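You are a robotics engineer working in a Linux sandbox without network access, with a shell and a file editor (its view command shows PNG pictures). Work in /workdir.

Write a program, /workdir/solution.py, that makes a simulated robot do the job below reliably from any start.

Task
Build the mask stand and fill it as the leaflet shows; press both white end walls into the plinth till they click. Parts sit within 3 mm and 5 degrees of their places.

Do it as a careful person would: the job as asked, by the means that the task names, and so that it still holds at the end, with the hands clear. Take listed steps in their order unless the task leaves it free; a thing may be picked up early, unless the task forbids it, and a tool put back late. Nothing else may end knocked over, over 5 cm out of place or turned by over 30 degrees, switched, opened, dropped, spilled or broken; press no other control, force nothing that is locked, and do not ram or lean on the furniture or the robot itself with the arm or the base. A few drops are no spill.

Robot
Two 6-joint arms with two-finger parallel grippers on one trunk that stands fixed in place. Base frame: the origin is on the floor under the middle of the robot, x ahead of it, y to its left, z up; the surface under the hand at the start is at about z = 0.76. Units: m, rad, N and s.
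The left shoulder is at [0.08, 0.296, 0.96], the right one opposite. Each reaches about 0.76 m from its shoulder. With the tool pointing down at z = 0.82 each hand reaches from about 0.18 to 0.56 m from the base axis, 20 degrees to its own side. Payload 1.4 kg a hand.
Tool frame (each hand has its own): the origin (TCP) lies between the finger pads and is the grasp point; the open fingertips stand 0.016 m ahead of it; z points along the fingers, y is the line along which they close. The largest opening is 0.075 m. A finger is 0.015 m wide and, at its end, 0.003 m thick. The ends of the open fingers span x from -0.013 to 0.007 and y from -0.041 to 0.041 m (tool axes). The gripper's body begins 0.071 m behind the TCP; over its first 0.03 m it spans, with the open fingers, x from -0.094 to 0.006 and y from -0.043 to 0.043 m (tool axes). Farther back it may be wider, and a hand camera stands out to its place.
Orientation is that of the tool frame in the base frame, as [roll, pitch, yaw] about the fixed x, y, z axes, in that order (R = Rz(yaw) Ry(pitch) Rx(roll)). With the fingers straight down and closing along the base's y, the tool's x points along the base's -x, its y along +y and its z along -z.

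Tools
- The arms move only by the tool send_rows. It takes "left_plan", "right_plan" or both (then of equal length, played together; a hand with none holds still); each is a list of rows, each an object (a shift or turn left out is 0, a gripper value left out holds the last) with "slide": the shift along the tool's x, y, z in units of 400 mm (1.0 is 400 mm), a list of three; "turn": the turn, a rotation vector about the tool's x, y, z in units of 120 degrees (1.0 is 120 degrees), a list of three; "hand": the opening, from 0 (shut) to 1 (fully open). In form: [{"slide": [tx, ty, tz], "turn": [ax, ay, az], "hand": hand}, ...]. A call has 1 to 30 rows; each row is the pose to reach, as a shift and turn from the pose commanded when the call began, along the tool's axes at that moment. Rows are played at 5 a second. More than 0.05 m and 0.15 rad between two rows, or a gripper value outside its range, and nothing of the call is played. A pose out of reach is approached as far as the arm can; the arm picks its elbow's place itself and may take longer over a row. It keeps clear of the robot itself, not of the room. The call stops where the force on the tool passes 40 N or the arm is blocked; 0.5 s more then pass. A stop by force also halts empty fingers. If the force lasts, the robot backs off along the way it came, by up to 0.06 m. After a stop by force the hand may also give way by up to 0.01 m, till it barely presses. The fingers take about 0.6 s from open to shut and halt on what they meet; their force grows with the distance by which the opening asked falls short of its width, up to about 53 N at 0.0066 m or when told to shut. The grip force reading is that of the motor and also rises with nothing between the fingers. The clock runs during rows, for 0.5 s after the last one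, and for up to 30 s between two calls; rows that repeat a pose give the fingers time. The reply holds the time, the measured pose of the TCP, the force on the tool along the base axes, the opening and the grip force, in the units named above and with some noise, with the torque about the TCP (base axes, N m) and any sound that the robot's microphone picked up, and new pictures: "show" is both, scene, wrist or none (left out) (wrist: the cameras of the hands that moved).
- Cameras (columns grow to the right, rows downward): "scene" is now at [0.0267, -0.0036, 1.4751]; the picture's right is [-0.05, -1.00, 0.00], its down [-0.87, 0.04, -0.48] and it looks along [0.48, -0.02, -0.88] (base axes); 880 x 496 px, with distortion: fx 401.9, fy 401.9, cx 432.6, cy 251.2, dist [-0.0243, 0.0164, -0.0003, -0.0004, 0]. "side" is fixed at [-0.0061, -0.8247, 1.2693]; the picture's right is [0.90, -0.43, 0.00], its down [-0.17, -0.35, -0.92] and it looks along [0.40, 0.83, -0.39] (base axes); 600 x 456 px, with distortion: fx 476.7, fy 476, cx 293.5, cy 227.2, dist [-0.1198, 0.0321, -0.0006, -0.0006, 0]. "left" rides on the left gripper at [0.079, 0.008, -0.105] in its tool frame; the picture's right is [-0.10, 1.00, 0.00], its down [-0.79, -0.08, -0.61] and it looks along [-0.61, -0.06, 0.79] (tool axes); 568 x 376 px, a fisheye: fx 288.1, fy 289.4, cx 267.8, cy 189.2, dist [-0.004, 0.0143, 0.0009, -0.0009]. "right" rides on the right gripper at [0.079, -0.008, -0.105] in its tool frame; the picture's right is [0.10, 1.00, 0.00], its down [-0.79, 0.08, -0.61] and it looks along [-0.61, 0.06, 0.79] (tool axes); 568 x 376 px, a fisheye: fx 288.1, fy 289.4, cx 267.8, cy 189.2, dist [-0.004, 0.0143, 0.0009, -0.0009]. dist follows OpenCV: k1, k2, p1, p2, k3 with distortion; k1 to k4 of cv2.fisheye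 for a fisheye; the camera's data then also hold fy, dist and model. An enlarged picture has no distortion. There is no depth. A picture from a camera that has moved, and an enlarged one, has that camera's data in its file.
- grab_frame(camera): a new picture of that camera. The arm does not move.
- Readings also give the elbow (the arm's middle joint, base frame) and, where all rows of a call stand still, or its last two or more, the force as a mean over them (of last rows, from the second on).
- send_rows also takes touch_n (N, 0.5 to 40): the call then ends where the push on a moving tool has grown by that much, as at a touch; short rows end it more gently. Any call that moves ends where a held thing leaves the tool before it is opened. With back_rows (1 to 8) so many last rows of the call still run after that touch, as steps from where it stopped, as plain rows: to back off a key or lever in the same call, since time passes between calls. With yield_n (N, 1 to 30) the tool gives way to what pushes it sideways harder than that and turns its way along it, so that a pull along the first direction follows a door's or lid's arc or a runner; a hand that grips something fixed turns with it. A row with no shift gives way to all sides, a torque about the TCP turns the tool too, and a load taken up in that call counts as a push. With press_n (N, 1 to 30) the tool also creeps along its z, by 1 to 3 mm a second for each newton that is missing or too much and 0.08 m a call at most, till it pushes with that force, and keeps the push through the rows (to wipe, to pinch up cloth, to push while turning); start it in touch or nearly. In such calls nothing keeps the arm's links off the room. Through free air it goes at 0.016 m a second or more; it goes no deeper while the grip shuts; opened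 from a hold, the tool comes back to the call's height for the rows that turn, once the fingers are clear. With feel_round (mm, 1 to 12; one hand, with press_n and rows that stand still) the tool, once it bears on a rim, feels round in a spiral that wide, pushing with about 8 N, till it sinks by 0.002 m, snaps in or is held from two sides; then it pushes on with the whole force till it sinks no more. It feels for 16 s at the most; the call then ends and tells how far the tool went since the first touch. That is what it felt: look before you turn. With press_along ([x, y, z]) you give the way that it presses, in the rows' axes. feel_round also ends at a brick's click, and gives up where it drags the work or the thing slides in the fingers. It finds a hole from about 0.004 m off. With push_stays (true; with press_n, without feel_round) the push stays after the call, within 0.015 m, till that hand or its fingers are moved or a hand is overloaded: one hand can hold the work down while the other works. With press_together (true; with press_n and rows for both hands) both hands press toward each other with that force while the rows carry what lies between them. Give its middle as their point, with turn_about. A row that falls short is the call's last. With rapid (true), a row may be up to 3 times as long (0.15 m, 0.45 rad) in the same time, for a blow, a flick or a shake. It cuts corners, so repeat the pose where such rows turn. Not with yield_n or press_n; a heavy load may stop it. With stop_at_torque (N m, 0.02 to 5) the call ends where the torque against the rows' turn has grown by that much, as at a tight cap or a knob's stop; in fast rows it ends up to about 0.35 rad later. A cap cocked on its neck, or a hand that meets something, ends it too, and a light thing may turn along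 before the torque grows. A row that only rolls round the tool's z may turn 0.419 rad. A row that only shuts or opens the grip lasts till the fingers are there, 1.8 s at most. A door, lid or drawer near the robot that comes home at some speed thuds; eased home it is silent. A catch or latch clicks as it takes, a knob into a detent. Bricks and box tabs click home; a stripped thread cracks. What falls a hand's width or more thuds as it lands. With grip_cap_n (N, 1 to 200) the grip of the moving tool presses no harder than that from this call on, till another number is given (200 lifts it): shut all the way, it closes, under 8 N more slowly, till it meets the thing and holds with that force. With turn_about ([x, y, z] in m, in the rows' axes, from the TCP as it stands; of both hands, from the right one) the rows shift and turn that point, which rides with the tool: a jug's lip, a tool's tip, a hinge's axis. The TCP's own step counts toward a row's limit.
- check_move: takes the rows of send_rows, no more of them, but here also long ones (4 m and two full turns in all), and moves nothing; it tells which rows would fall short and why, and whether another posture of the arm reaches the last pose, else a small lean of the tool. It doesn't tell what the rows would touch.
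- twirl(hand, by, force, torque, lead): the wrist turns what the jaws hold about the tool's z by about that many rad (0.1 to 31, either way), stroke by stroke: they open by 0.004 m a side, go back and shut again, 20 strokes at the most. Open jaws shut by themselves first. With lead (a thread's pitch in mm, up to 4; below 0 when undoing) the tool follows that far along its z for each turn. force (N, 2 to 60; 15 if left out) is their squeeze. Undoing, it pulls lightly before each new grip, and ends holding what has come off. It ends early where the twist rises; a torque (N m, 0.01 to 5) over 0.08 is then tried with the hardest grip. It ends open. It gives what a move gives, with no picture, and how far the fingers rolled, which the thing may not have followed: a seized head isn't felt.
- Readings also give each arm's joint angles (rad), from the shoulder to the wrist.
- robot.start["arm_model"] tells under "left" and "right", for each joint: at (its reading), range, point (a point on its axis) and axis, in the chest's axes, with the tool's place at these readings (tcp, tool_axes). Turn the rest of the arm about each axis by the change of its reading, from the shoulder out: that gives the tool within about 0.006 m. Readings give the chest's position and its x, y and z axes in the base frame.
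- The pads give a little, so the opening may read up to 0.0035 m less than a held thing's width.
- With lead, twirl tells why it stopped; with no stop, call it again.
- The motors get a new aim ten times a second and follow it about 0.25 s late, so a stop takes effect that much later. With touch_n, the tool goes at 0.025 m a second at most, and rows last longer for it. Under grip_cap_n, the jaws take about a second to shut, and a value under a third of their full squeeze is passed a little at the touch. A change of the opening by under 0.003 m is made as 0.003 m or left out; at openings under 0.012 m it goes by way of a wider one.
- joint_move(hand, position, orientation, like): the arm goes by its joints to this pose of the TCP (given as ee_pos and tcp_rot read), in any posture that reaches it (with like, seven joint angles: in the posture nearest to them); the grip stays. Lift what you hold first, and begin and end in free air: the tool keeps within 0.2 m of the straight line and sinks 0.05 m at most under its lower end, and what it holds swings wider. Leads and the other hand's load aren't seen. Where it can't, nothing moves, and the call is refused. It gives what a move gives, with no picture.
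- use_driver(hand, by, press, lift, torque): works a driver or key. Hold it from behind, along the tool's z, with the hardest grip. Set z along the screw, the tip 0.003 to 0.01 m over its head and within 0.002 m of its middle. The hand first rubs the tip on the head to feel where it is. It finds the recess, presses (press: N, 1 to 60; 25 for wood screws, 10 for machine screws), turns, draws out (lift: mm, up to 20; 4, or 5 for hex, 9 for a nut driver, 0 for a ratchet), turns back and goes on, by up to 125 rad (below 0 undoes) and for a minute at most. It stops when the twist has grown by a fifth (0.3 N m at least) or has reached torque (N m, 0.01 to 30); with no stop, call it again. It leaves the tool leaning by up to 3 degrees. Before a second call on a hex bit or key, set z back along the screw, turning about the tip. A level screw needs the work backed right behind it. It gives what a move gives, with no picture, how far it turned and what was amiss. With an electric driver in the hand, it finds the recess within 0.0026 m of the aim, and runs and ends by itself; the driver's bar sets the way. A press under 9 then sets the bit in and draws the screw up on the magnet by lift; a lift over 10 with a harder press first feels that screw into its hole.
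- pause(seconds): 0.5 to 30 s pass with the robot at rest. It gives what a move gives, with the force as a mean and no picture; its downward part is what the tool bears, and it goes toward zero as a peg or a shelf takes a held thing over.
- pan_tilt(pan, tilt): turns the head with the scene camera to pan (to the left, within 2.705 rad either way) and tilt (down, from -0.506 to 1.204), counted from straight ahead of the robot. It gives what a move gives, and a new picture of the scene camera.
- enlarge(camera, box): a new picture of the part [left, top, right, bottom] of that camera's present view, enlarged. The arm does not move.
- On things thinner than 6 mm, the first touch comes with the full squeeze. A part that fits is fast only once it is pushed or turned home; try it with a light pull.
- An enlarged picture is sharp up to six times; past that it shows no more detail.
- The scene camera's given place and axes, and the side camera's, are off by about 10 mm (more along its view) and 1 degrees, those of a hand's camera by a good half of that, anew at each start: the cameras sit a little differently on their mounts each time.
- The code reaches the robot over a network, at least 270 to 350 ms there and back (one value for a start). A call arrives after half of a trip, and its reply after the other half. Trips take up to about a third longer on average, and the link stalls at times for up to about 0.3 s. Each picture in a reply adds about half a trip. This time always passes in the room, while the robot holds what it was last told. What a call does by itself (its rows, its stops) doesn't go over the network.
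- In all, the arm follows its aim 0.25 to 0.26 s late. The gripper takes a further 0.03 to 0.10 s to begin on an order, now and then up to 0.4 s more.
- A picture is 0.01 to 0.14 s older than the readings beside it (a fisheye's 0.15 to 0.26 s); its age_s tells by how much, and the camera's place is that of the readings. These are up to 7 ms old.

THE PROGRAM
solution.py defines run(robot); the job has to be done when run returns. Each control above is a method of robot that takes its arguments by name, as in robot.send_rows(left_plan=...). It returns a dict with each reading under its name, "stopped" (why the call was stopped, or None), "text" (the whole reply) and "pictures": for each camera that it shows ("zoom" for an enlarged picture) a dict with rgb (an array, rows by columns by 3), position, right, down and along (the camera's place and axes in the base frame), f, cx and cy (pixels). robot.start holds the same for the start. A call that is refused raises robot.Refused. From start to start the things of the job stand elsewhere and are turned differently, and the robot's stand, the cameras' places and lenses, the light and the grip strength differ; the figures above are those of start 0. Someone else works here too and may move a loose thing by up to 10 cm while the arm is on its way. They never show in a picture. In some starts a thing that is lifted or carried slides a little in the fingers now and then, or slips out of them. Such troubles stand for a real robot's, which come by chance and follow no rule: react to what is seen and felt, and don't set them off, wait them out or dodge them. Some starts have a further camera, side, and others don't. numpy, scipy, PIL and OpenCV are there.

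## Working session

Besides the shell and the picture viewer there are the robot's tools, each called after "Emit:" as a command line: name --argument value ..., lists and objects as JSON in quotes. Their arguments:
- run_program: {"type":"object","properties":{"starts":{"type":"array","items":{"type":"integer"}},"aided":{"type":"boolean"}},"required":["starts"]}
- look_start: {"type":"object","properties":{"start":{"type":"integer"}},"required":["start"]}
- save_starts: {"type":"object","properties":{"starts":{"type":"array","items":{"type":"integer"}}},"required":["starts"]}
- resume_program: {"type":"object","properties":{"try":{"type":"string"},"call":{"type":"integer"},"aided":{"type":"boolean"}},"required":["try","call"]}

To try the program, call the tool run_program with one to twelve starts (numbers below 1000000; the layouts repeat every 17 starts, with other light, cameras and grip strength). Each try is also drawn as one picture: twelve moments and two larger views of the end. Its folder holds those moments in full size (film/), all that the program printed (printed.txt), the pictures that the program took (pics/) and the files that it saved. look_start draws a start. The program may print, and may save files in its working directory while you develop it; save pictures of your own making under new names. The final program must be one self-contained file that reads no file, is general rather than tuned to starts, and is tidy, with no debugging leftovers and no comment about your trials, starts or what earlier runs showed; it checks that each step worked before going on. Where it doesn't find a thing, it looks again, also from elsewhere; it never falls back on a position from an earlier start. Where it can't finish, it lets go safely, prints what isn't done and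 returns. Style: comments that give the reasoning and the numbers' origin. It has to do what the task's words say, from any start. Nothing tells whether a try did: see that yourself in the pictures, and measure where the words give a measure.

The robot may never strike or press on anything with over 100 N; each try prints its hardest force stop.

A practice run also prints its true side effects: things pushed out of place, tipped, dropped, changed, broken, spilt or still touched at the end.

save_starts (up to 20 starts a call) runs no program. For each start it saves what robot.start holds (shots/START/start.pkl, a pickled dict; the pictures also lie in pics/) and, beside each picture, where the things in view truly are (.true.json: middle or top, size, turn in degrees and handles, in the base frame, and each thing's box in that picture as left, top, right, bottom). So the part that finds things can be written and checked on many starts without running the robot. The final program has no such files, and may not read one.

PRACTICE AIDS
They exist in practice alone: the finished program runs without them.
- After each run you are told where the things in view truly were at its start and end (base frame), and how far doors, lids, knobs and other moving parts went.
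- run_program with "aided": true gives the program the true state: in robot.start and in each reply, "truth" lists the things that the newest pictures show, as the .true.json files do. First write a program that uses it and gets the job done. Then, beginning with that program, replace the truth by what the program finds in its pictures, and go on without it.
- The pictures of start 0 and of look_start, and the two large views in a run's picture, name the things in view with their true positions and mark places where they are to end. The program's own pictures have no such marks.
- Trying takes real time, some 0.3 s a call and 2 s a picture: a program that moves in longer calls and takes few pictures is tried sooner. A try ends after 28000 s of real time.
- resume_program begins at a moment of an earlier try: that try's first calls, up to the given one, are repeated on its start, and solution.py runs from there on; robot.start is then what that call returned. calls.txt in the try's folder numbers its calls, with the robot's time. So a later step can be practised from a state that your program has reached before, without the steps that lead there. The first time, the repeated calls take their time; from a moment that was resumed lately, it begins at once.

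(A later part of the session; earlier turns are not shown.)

```bash
cd /workdir; cat src/40_vision.py src/55_search.py
```

```text
# ----------------------------------------------------- fitting to pictures

class Body:
    """A thing or a camera with a pose T in the room. It may ride on another."""

    landmark = True  # whether a camera may take its bearings from it

    def __init__(self, name, shape=None, T=None):
        self.name, self.shape = name, shape
        self.carrier, self.local = None, T

    @property
    def T(self):
        if self.carrier is None or self.local is None:
            return self.local
        return None if self.carrier.T is None else self.carrier.T @ self.local

    @T.setter
    def T(self, T):
        alone = self.carrier is None or T is None
        self.local = T if alone else inverse(self.carrier.T) @ T

    def ride_on(self, carrier):
        T, self.carrier = self.T, carrier
        self.T = T

    def mover(self, free):
        """The free body that this one moves with, if any."""
        return self if self in free else self.carrier if self.carrier in free else None


def set_poses(bodies, poses):
    """Carriers first, so that their riders end up where they are told."""
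    for body, T in sorted(zip(bodies, poses), key=lambda pair: bool(pair[0].carrier)):
        body.T = T


def camera_pose(picture):
    axes = np.stack([picture[k] for k in ("right", "down", "along")], 1)
    return pose(Rotation.from_matrix(axes).as_matrix(), picture["position"])


class View:
    """An enlarged (so undistorted) picture and the camera that took it."""

    def __init__(self, picture, camera):
        self.camera = camera
        self.f = picture["f"]
        # cx and cy count from the picture's corner, arrays from pixel centres.
        self.centre = np.array([picture["cx"], picture["cy"]]) - 0.5
        self.rgb = np.asarray(picture["rgb"], np.float32)
        self.size = np.array(self.rgb.shape[1::-1])
        smooth = cv2.GaussianBlur(self.rgb, (0, 0), 1.0)
        self.slopes = [cv2.Sobel(smooth, -1, *d, scale=1 / 8)
                       for d in ((1, 0), (0, 1))]
        # Most of a picture is plain, so the median slope is its grain.
        self.grain = np.median(np.linalg.norm(self.slopes[0], axis=2)) + 0.1
        self.blockers = None  # Boxes of the robot's parts that are in the way

    def project(self, points):
        local = apply(inverse(self.camera.T), points)
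        depth = np.maximum(local[..., 2:], 1e-3)
        return self.f * local[..., :2] / depth + self.centre, local[..., 2]

    def holds(self, pixels, border=3):
        return ((pixels > border) & (pixels < self.size - 1 - border)).all(-1)

    def hidden(self, points, solids):
        eye = self.camera.T[:3, 3]
        hidden = np.zeros(len(points), bool)
        if self.blockers:
            hidden = self.blockers.crossed(points, eye) > 0
        for shape, T in solids:
            back = inverse(T)
            hidden[~hidden] = shape.hides(apply(back, points[~hidden]),
                                          apply(back, eye))
        return hidden


def read_pixels(image, pixels):
    grid = np.asarray(pixels, np.float32)
    flat = grid.reshape(-1, 2)
    spare = -len(flat) % 256  # remap takes maps under 32768 rows only
    flat = np.pad(flat, ((0, spare), (0, 0))).reshape(-1, 256, 2)
    got = cv2.remap(image, flat, None, cv2.INTER_LINEAR,
                    borderMode=cv2.BORDER_REPLICATE)
    got = got.reshape(flat.shape[0] * 256, -1)[:grid.size // 2]
    return got.reshape(grid.shape[:-1] + image.shape[2:])


class Marks:
    """The points of one body's edges that one view should show."""

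    PITCH = 6  # pixels between the points used

    def __init__(self, view, body, solids):
        self.view, self.body = view, body
        shape, T = body.shape, body.T
        eye = apply(inverse(T), view.camera.T[:3, 3])
        local, out, facing, rim = shape.outline(eye)
        points = apply(T, local)
        pixels, depth = view.project(points)
        run = view.project(apply(T, local + shape.along * shape.SPACING))[0]
        run -= pixels
        keep = (facing & (depth > 0.03) & view.holds(pixels)
                & (shape.rank < np.linalg.norm(run, axis=1) / self.PITCH))
        lifted = apply(T, shape.points[keep] + out[keep] * 0.2 * MM)
        keep[keep] = ~view.hidden(lifted, solids)
        self.index, self.rim = np.flatnonzero(keep), rim[keep]
        self.points, self.pixels = points[keep], pixels[keep]
        self.normals = unit(run[keep])[:, ::-1] * [1, -1]
        # Pixels that each point moves across its edge for a metre's shift.
        off = (self.pixels - view.centre) / view.f
        slope = np.c_[self.normals, -np.sum(self.normals * off, 1)]
        self.gain = slope @ view.camera.T[:3, :3].T * view.f / depth[keep, None]

    def __len__(self):
        return len(self.points)

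    def jacobian(self, free):
        J = np.zeros((len(self), 6 * len(free)))
        for body, sign in ((self.body.mover(free), 1), (self.view.camera, -1)):
            if body in free:
                k = 6 * free.index(body)
                arm = self.points - body.T[:3, 3]
                J[:, k:k + 6] += sign * np.c_[self.gain, np.cross(arm, self.gain)]
        return J

    def edges(self, reach, most=8):
        """Offsets and strengths (0 to 1) of the picture's edges that run
        past each point, within so many pixels."""
        steps = np.arange(-reach - 1, reach + 2)
        n = self.normals[:, None]
        across = np.zeros((len(self), len(steps), 3), np.float32)
        along = across.copy()
        for side in (-2, 0, 2):
            where = (self.pixels[:, None] + n * steps[:, None]
                     + side * n[..., ::-1] * [1, -1])
            gx, gy = (read_pixels(s, where) for s in self.view.slopes)
            across += (gx * n[..., :1] + gy * n[..., 1:]) / 3
            along += (gx * n[..., 1:] - gy * n[..., :1]) / 3
        size = np.linalg.norm(across, axis=2)
        before, here, after = size[:, :-2], size[:, 1:-1], size[:, 2:]
        clear = (here - 2 * np.linalg.norm(along, axis=2)[:, 1:-1]
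                 - 1.2 * self.view.grain)
        clear = np.maximum(clear, 0) * (here >= before) * (here > after)
        strength = clear / (clear + 2.0)
        curve = np.minimum(before - 2 * here + after, -1e-6)
        offset = steps[1:-1] + np.clip((before - after) / (2 * curve), -1, 1)
        best = np.argsort(-strength, 1)[:, :most]
        pad = ((0, 0), (0, most - best.shape[1]))
        return (np.pad(np.take_along_axis(offset, best, 1), pad),
                np.pad(np.take_along_axis(strength, best, 1), pad))


class Prior:
    """A body is expected at a pose, in the room or relative to an anchor,
    give or take so many millimetres and degrees. These are counted along and
    about its own axes, or those of a frame that rides with it."""

    def __init__(self, body, T, mm, deg, anchor=None, about=at()):
        self.body, self.T, self.anchor, self.about = body, T, anchor, about
        self.spread = np.r_[np.ones(3) * mm * MM, np.ones(3) * deg * DEG]

    def rows(self, free):
        wanted = (self.T if self.anchor is None else self.anchor.T @ self.T) @ self.about
        scale = np.kron(np.eye(2), wanted[:3, :3].T) / self.spread[:, None]
        J = np.zeros((6, 6 * len(free)))
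        for body, sign in ((self.body, 1), (self.anchor, -1)):
            if body in free:
                k = 6 * free.index(body)
                lever = np.eye(6)
                lever[:3, 3:] = np.cross(wanted[:3, 3] - body.T[:3, 3], np.eye(3))
                J[:, k:k + 6] += sign * scale @ lever
        return J, scale @ gap(wanted, self.body.T @ self.about)


EDGE_NOISE = 1.0  # pixels; neighbouring points err alike, so it is generous
STRAY = 0.25      # an edge this weak and right on the spot counts for half


def match(offsets, strengths, moved, blur):
    """For each point, where its edge lies and how sure that is."""
    near = strengths * np.exp(-0.5 * ((offsets - moved[..., None]) / blur) ** 2)
    total = near.sum(-1) + 1e-9
    return (near * offsets).sum(-1) / total, total / (total + STRAY)


def fit_once(marks, free, priors, reach, tries, rng):
    """One linearised fit. Edges are matched softly, first widely and then
    narrowly, from several guesses at once; the best match is taken."""
    J = np.vstack([m.jacobian(free) for m in marks])
    P, miss = (np.concatenate(a) for a in zip(*(p.rows(free) for p in priors)))
    held, pull = P.T @ P, -P.T @ miss
    loose = np.linalg.inv(held)
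    if reach is None:
        wander = np.sqrt(np.sum(J @ loose * J, 1))
        reach = int(np.clip(2.5 * np.percentile(wander, 80), 4, 60))
    offsets, strengths = (np.vstack(a) for a in
                          zip(*(m.edges(reach) for m in marks)))
    steps = rng.multivariate_normal(loose @ pull, loose, tries,
                                    method="cholesky")
    steps[0] = 0
    first = reach / (3 if tries == 1 else 5)
    for blur in np.geomspace(max(first, 1.2), 0.8, 10):
        aim, sure = match(offsets, strengths, steps @ J.T, blur)
        weight = sure / max(EDGE_NOISE, blur) ** 2
        H = (J.T * weight[:, None]) @ J + held
        steps = np.linalg.solve(H, ((weight * aim) @ J + pull)[..., None])[..., 0]
    sure = match(offsets, strengths, steps @ J.T, 1.0)[1]
    cost = np.sum((steps @ P.T + miss) ** 2, 1)
    best = np.argmax(sure.sum(1) - 1.5 * cost)
    set_poses(free, [nudged(body.T, step)
                     for body, step in zip(free, steps[best].reshape(-1, 6))])
    return np.split(sure[best], np.cumsum([len(m) for m in marks])[:-1]), H[best]


class Fit:
    """Moves the free bodies till the edges of the seen ones match the views.
    All of the solids can hide edges."""

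    def __init__(self, views, seen, solids, free, priors, tries=24):
        rng = np.random.default_rng(0)
        self.marks, self.sure, self.free, self.H = [], [], free, None
        rounds = [(None, tries), (6, 1), (3, 1)] if tries else [(4, 1), (3, 1)]
        for reach, count in rounds:
            placed = [(b.shape, b.T) for b in solids]
            marks = [Marks(v, b, placed) for v in views for b in seen
                     if b.mover(free) or v.camera in free and b.landmark]
            self.marks = [m for m in marks if len(m)]
            if not self.marks:
                self.sure = []
                return
            self.sure, self.H = fit_once(self.marks, free, priors, reach,
                                         count, rng)

    def support(self, body=None):
        """How many points should show, and which share found their edge."""
        sure = [s for m, s in zip(self.marks, self.sure) if body in (None, m.body)]
        found = np.concatenate(sure + [[]]) > 0.4
        return len(found), found.sum() / max(len(found), 1)


# --------------------------------------------------------------- searching

# Colours are log(red / green), log(blue / green) and log(green) of a lit face,
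# less those of the grey board; that takes out the camera's cast and exposure.
# Each thing has one for its broad faces and one for the rest.
WHITE = [(0.01, -0.02, 0.6)] * 2
TINTS = {"board": [(0, 0, 0)] * 2, "plinth": [(0.19, -0.38, 0.35)] * 2,
         "blue panel": [(-0.05, 0.42, -0.45)] * 2,
         "orange panel": [(0.49, -0.41, 0)] * 2,
         "green panel": [(-0.42, -0.22, 0.1)] * 2,
         "blue bundle": [(-0.16, 0.06, 0.5), (-0.03, -0.02, 0.5)],
         "yellow bundle": [(0.08, -0.48, 0.5), (0.03, -0.16, 0.55)]}


class Search:
    """Finds one thing anywhere in a view. Random resting poses are scored by
    the edges and colours that they explain and the known things don't, and
    the best are varied till they are close enough for a Fit."""

    BINS = 8  # directions of edges

    def __init__(self, view, thing, known, board):
        self.view, self.thing, self.shape = view, thing, thing.shape
        self.board = board.T
        self.eye = view.camera.T[:3, 3]
        self.pixel = (TABLE_Z - self.eye[2]) / self.rays([view.size / 2])[0, 2] / view.f
        # The scene camera's error shows the more, the larger the thing is.
        self.blurs = (np.repeat([7, 5, 3.5, 2.2, 1.4], 2) * MM
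                      * max(1, self.shape.size.max() / 0.3))
        self.weigh_colours([t for t in known if t is not board])
        self.weigh_edges(known)
        self.sample_shape()

    def rays(self, pixels):
        flat = (pixels - self.view.centre) / self.view.f
        return np.c_[flat, np.ones(len(flat))] @ self.view.camera.T[:3, :3].T

    def depth_of(self, sets):
        """How far the nearest of some boxes is at each pixel."""
        width, height = self.view.size // 4
        pixels = np.indices((width, height)).T.reshape(-1, 2) * 4 + 1.5
        share = Boxes.join(sets).crossed(self.eye + 2 * self.rays(pixels), self.eye)
        depth = np.where(share > 0, 2 * (1 - share), np.inf).reshape(height, width)
        return cv2.resize(depth, self.view.size, interpolation=cv2.INTER_NEAREST)

    def hue_fit(self, tint, slack=0.08):
        """Shade and glare wash a hue out, but hardly change it otherwise."""
        strength, way = np.linalg.norm(tint[:2]), unit(np.add(tint[:2], 1e-6))
        miss = (self.colours[..., :2] - tint[:2]) @ np.c_[way, way[::-1] * [1, -1]]
        miss /= slack + strength * np.array([0.25, 0.08])
        return np.exp(-0.5 * np.sum(miss ** 2, 2) ** 2)

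    def weigh_colours(self, solids):
        log = np.log(cv2.GaussianBlur(self.view.rgb, (0, 0), 1.2) + 4)
        self.colours = (log - log[..., 1:2] * [1, 0, 1])[..., [0, 2, 1]]
        self.depth = self.depth_of([self.view.blockers] + [
            Boxes.riding(t.T, t.shape.hull) for t in solids])
        self.taken = np.isfinite(self.depth)
        grey = (self.hue_fit((0, 0), 0.15) > 0.5) & ~self.taken
        if self.board is None:
            self.colours[..., 2] = 0
        else:
            on_board = self.depth_of([Boxes.riding(self.board, BOARD.hull)])
            grey &= np.isfinite(on_board)
            self.depth = np.minimum(self.depth, on_board)
        if grey.any():
            self.colours -= np.median(self.colours[grey], 0)
        if self.board is not None:
            self.taken |= (self.hue_fit((0, 0)) > 0.5) & (abs(self.colours[..., 2]) < 0.3)
        self.tints = np.array(TINTS.get(self.thing.name, WHITE))
        self.hues = np.array([self.hue_fit(tint) for tint in self.tints])

    def weigh_edges(self, known):
        """For each blur and direction, the log odds that a pixel lies on a
        thing's edge: one is found there 8 times in 10, against the rate at
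        which such edges lie about in that part of the picture."""
        gx, gy = self.view.slopes
        level = 8 * (1.2 + self.view.grain)
        found = cv2.Canny(np.int16(8 * gx), np.int16(8 * gy), level, 2 * level,
                          L2gradient=True)
        explained = np.zeros_like(found)
        for thing in known:
            marks = Marks(self.view, thing, [(t.shape, t.T) for t in known])
            for pixel, run in zip(marks.pixels, marks.normals[:, ::-1] * [5, -5]):
                cv2.line(explained, np.int32(pixel - run), np.int32(pixel + run), 1, 4)
        found[explained > 0] = 0
        doubled = np.arctan2(2 * np.sum(gx * gy, 2), np.sum(gx * gx - gy * gy, 2))
        odds = {blur: [] for blur in self.blurs}
        for k in range(self.BINS):
            along = abs(wrapped(doubled - 2 * np.pi * k / self.BINS)) < 5 / self.BINS
            far = self.pixel * cv2.distanceTransform(
                np.uint8(~along | (found == 0)), cv2.DIST_L2, 3)
            for blur, maps in odds.items():
                hit = np.exp(-0.5 * np.minimum(far / blur, 9) ** 2)
                usual = np.clip(cv2.blur(hit, (61, 61)), 0.15, 0.8)
                maps.append(hit * np.log(0.8 / usual)
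                            + (1 - hit) * (1 - explained) * np.log(0.3 / (1.1 - usual)))
        self.edge_odds = {blur: np.float32(maps) for blur, maps in odds.items()}

    def sample_shape(self):
        """About 110 points on the edges and 80 on the faces."""
        shape = self.shape
        self.stride = max(len(shape.rank) * shape.SPACING / 110, 8 * MM)
        self.edge = np.flatnonzero(shape.convex
                                   & (shape.rank < shape.SPACING / self.stride))
        areas = np.prod(shape.size) / shape.size
        axes = np.repeat([0, 1, 2], np.ceil(80 * areas / areas.sum()).astype(int))
        steps = np.arange(len(axes))
        self.normals = np.eye(3)[axes] * (-1) ** steps[:, None]
        even = np.outer(steps // 2, [0.8192, 0.671, 0.5497]) % 1 - 0.5
        self.spots = shape.size * np.where(self.normals, self.normals / 2, 0.9 * even)
        self.patch = min(2 * areas.sum() / len(axes), 500 * MM ** 2)
        self.kinds = np.minimum(axes, 1)

    def poses(self, guesses):
        """Turns and middles for guesses of x, y, yaw, pitch and roll (about
        the thing's length). Each is let down till it rests."""
        R = Rotation.from_euler("ZXY", guesses[:, 2:]).as_matrix()
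        middles = np.c_[guesses[:, :2], np.zeros(len(R))]
        points = self.edge_points(R, middles)
        floor = TABLE_Z
        if self.board is not None:
            local = apply(inverse(self.board), points)
            over = (abs(local[..., :2]) < BOARD.high[:2] - MM).all(2)
            floor = floor + over * BOARD_THICK * MM
        middles[:, 2] = (floor - points[..., 2]).max(1)
        return R, middles

    def edge_points(self, R, middles):
        local = self.shape.points[self.edge] - self.shape.middle
        return local @ R.transpose(0, 2, 1) + middles[:, None]

    def read(self, points):
        """The pixels of points, exact and whole, and whether they show."""
        pixels, depth = self.view.project(points)
        seen = self.view.holds(pixels)
        col, row = np.moveaxis(np.int32(pixels * seen[..., None] + 0.5), -1, 0)
        return pixels, row, col, seen & (depth < self.depth[row, col] + 4 * MM)

    def score(self, R, middles, blur):
        """The log odds of each pose, where 10 mm of edge or 200 square
        millimetres of face count as one look; and the share of its faces that
        has the right colour."""
        shape, edge, turned = self.shape, self.edge, R.transpose(0, 2, 1)
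        toward = unit(((self.eye - middles)[:, None] @ R)[:, 0])
        points = self.edge_points(R, middles)
        pixels, row, col, seen = self.read(points)
        run = self.view.project(points + MM * shape.along[edge] @ turned)[0] - pixels
        way = np.arctan2(run[..., 0], -run[..., 1]) * self.BINS / np.pi
        odds = self.edge_odds[blur][np.int32(way.round()) % self.BINS, row, col]
        a, b = toward @ shape.face_a[edge].T, toward @ shape.face_b[edge].T
        seen &= np.maximum(a, b) > 0.05
        # An edge between two visible faces of one colour often fails to show.
        odds = np.where(np.minimum(a, b) > 0.05, np.maximum(odds, -0.3), odds)
        length = np.sqrt(1.001 - (toward @ shape.along[edge].T) ** 2) * self.stride
        total = np.sum(odds * seen * length, 1) / (10 * MM)
        total[points[..., 0].min(1) < TABLE_EDGE] = -np.inf
        if self.board is not None:
            # What has its middle beside the board hardly stays clear of the table.
            beside = (abs(apply(inverse(self.board), middles)) > BOARD.high)[:, :2].any(1)
            total -= 15 * (beside & (points[..., 2].min(1) > TABLE_Z + 3 * MM))
        # Wood grain can pass for a part that lies flat, and few of them do.
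        total -= 15 * (R[:, 2, 2] < 0.8)
        _, row, col, seen = self.read(self.spots @ turned + middles[:, None])
        # A face that is turned from the ceiling's light is darker.
        dark = self.tints[self.kinds, 2] - self.colours[row, col, 2]
        fit = self.hues[self.kinds, row, col] * (dark > -0.45) * (
            dark < 1.05 - 0.7 * R[:, 2] @ self.normals.T)
        area = np.maximum(toward @ self.normals.T, 0) * self.patch * seen
        odds = fit * ~self.taken[row, col] - 0.7 * (1 - fit)
        return (total + np.sum(odds * area, 1) / (200 * MM ** 2),
                np.sum(fit * area, 1) / (area.sum(1) + 1e-9))

    def scores(self, guesses, blur):
        return np.concatenate([self.score(*self.poses(some), blur)[0] for some
                               in np.array_split(guesses, len(guesses) // 1000 + 1)])

    def first_guesses(self, rolls, near, rng, count=100000):
        """Put middles where the picture has the thing's colour; if `near`
        is given, no farther than so much from that thing's outline."""
        size = self.shape.size
        width = int(np.median(size) / self.pixel / 2) + 1
        chance = cv2.blur(self.hues[0] * ~self.taken, (width, width)).ravel().clip(1e-4)
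        picks = rng.choice(len(chance), count, p=chance / chance.sum())
        rays = self.rays(np.stack(np.divmod(picks, self.view.size[0])[::-1], 1))
        roll = rng.choice(rolls, count)
        drop = BOARD_Z + (size[2] * np.cos(roll) + size[0] * np.sin(roll)) / 2 - self.eye[2]
        middles = self.eye + rays * (drop / np.minimum(rays[:, 2], -0.01))[:, None]
        keep = (middles[:, 0] > TABLE_EDGE) & (np.linalg.norm(middles[:, :2], axis=1) < 1)
        if near:
            thing, far = near
            beyond = abs(apply(inverse(thing.T), middles)) - thing.shape.high
            keep &= beyond[:, :2].max(1) < far
        yaw = rng.uniform(-np.pi, np.pi, count)
        return np.c_[middles[:, :2], yaw, 0 * yaw, roll][keep][:20000]

    def candidates(self, rolls, near, rng):
        """The few best poses for a thing that rests at one of these rolls.
        With more than one, it may also be propped up askew."""
        rolls, tumbles = np.array(rolls), len(rolls) > 1
        guesses = self.first_guesses(rolls, near, rng)
        if not len(guesses):
            return []
        scores = self.scores(guesses, self.blurs[0])
        for blur, keep in zip(self.blurs, np.geomspace(300, 30, 10).astype(int)):
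            kept = guesses[np.argsort(-scores)[:keep]]
            spread = blur * np.array([1.3, 1.3, 2 / self.shape.size[1],
                                      8 * tumbles, 25 * tumbles])
            varied = kept[:, None] + rng.normal(0, spread, (len(kept), 20, 5))
            varied[:, 0] = kept
            # Some are laid flat again, and one has its top and foot swapped.
            flat = rolls[abs(kept[:, 4:] - rolls).argmin(1), None]
            varied[:, 1:8, 3], varied[:, 1:8, 4] = 0, flat
            varied[:, 8] = np.where(flat > 1, kept * [1, 1, 1, -1, -1]
                                    + [0, 0, np.pi, 0, np.pi], kept)
            tried = self.scores(varied.reshape(-1, 5), blur).reshape(len(kept), -1)
            tried -= 4 * (varied[..., 3] != 0)  # few things rest askew
            guesses, scores = varied[np.arange(len(kept)), tried.argmax(1)], tried.max(1)
        best = []
        for R, middle in zip(*self.poses(guesses[np.argsort(-scores)])):
            T = pose(R, middle) @ at(*-self.shape.middle)
            T = T @ HALF_TURN if T[0, 0] < 0 and T[2, 2] > 0.95 else T
            if not any(alike(T, other) for other in best):
                best.append(T)
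        return best[:4]

    def judge(self, T):
        T = T[None] @ at(*self.shape.middle)
        return [value[0] for value in self.score(T[:, :3, :3], T[:, :3, 3], self.blurs[-1])]


def alike(A, B):
    """Whether two poses are nearly the same, one maybe turned end for end."""
    return any((np.array(apart(A, C)) < (20 * MM, 15 * DEG)).all()
               for C in (B, B @ HALF_TURN))
```

```bash
cd /workdir; ls runs | tail -12; tail -20 runs/039_start66/log.txt | cut -c1-250; cat runs/040*/printed.txt | cut -c1-260 | head -40; cat solution.py | head -40
```

```text
037_start30
037_start32
037_start49
038_start29
038_start30
038_start32
038_start49
039_start55
039_start60
039_start62
039_start66
040_start66
  [90] look l d[4.0 -2.6 4.1 | 2.1 2.1 -0.0] all:2050/0.88 plinth:358/0.97 leftwal:472/0.89  0.9s
91 l f q [0.09 0.64 1.26 1.17 1.28 1.61] move [ -15  -63  204 -181  -34  -14] err [-2  6 -2  1 -5 -7] sag [ 1 -4 -2  1  1  3] [-0.0 0.0 -1.7 | -0.3 0.2 -0.3] 
93 r f q [ 0.87  0.94  0.67  1.06  1.4  -1.44] move [ 1504   927  -923  -307  -144 -1481] err [  0  -5   9 -12   2   0] sag [ -1  -2 -10   4   0  -1] [1.1 0.7 1.0 | 0.3 -0.4 -0.1] 
  [95] look r d[-1.6 5.3 1.1 | 0.0 -0.6 -0.3] all:1234/0.88 plinth:122/0.98 leftwal:443/0.91  0.7s
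96 r f q [ 0.86  0.91  0.82  0.96  1.39 -1.44] move [-11 -35 148 -99 -15  -3] err [ 0  5  1 -5  0  1] sag [  0  -4 -10   6   0  -1] [0.6 0.3 -2.5 | -0.0 0.1 -0.1] 
97 r f q [ 0.86  0.9   0.81  0.97  1.39 -1.45] move [ 0 -5 -1  5  0 -1] err [ 0  1 -8  3  3 -5] sag [-1 -4 -7  4 -1  1] [1.0 0.6 2.5 | 0.1 -0.4 0.2] 
98 r f q [ 0.86  0.9   0.83  0.96  1.38 -1.44] move [ 0 -1  8 -3 -3  5] err [ 0 -8  8 -1 -3 -3] sag [  0  -1 -10   5   0   2] [-0.9 -0.6 1.5 | 0.1 0.0 0.2] 
99 l c q [0.09 0.64 1.26 1.14 1.29 1.61] move [  4   1  17 -21   7   1] err [ -1   0 -11  -5  -5  -2] sag [ 1 -4 -2  1  1  3] [3.9 -0.6 3.8 | -0.4 -1.0 -0.1] 
touch left [  0.    28.   131.42] [ 0.26 -0.   -0.97] [ 3.92 -0.66  0.6 ]
100 r c q [ 0.86  0.89  0.85  0.92  1.38 -1.44] move [  1   4  26 -29   3   4] err [ 0 -6  3 -8 -2  1] sag [  0  -1 -10   5   0   2] [0.7 1.5 3.3 | 0.6 -0.3 0.0] 
touch right [  0.   -28.   132.18] [-0.5   0.22 -0.84] [0.56 1.47 0.66]
push 12 [[2.1, 1.7, 10.9], [0.6, 0.3, 1.0]]
push 12 [[2.0, -0.1, 11.6], [1.4, 2.1, 0.9]]
trouble the left arm was stopped: out of reach
checkpoint 103 call 103
== t=316 ['blue panel']
Not finished: it found no way there; nothing moved.
106 l f q [0.1  0.63 1.26 1.14 1.29 1.61] move [ -795  -736   446    86   255 -1732] err [ 799  732 -447  -83 -255 1729] sag [ 1 -4 -2  1  1  3] [234.0 -308.3 -99.0 | -33.6 12.6 50.3] 
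Not done: not both walls were heard to click and stay so.
# end t=319 real=479 calls=107
right hand out of reach, approached as far as the arm can: row 3 (row 3: the arm would meet the other arm; short by 0.011 m and 0.035 rad)
true gap [0.03]
read gap [-0.01] [(0, 40), (1, 40), (2, 40), (3, 40), (4, 40), (5, 40), (6, 40), (7, 40), (8, 40), (9, 40), (10, 40), (11, 40), (12, 40), (13, 39), (14, 29), (15, 40), (16, 6), (17, -10), (18, 40), (19, 40), (20, 40), (21, 40)]
left [0. 0. 0.] 
left [0. 0. 1.] w 1 (row 1: the arm would meet the other arm; short by 0.02 m and 0.0 rad; no clear posture reaches 
left [-0. -0. -1.] 
left [0. 1. 0.] w 1 (row 1: the arm would meet the other arm; short by 0.02 m and 0.0 rad; no clear posture reaches 
left [-0. -1. -0.] 
left [1. 0. 0.] 
left [-1. -0. -0.] w 1 (row 1: the arm would meet the other arm; short by 0.02 m and 0.0 rad; no clear posture reaches 
right [0. 0. 0.] 
right [0. 0. 1.] 
right [-0. -0. -1.] ow 1 (row 1: the arm would meet the other arm; short by 0.02 m and 0.0 rad; no clear posture reaches
right [0. 1. 0.] 
right [-0. -1. -0.] ow 1 (row 1: the arm would meet the other arm; short by 0.02 m and 0.0 rad; no clear posture reaches
right [1. 0. 0.] ow 1 (row 1: the arm would meet the other arm; short by 0.02 m and 0.0 rad; no clear posture reaches
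right [-1. -0. -0.] 
import sys; sys.path.insert(0,'/workdir/dev')
import shim; from shim import *
def run(robot):
    b=restore('/workdir/runs/039_start66/cp_103.pkl',Rec(robot))
    for l in robot.start['text'].split('\n'):
        if 'reach' in l or 'stop' in l: print(l)
    for a in b.arms: a.note(robot.start)
    L,R=b.arms
    print('true gap',L.boxes(L.hand,0).clearance(R.boxes(R.hand,0)))
    import copy; l,r=copy.copy(L),copy.copy(R)
    for a in (l,r): a.calibration=Calibration(a.chain)
    A,B=l.boxes(l.read,0),r.boxes(r.read,0)
    print('read gap',A.clearance(B),[(j,round(1e3*Boxes(A.middles[:,[j]],A.axes[:,[j]],A.halves[:,[j]]).clearance(B)[0])) for j in range(22)])
    for a in b.arms:
        for d in (0*Z,Z,-Z,Y,-Y,X,-X):
            t=robot.check_move(**{a.side+'_plan':[{'slide':(a.read[:3,:3].T@d*.02/.4).tolist()}]})['text']; print(a.side,d,t[30:130])
    robot.grab_frame(camera='scene')
```

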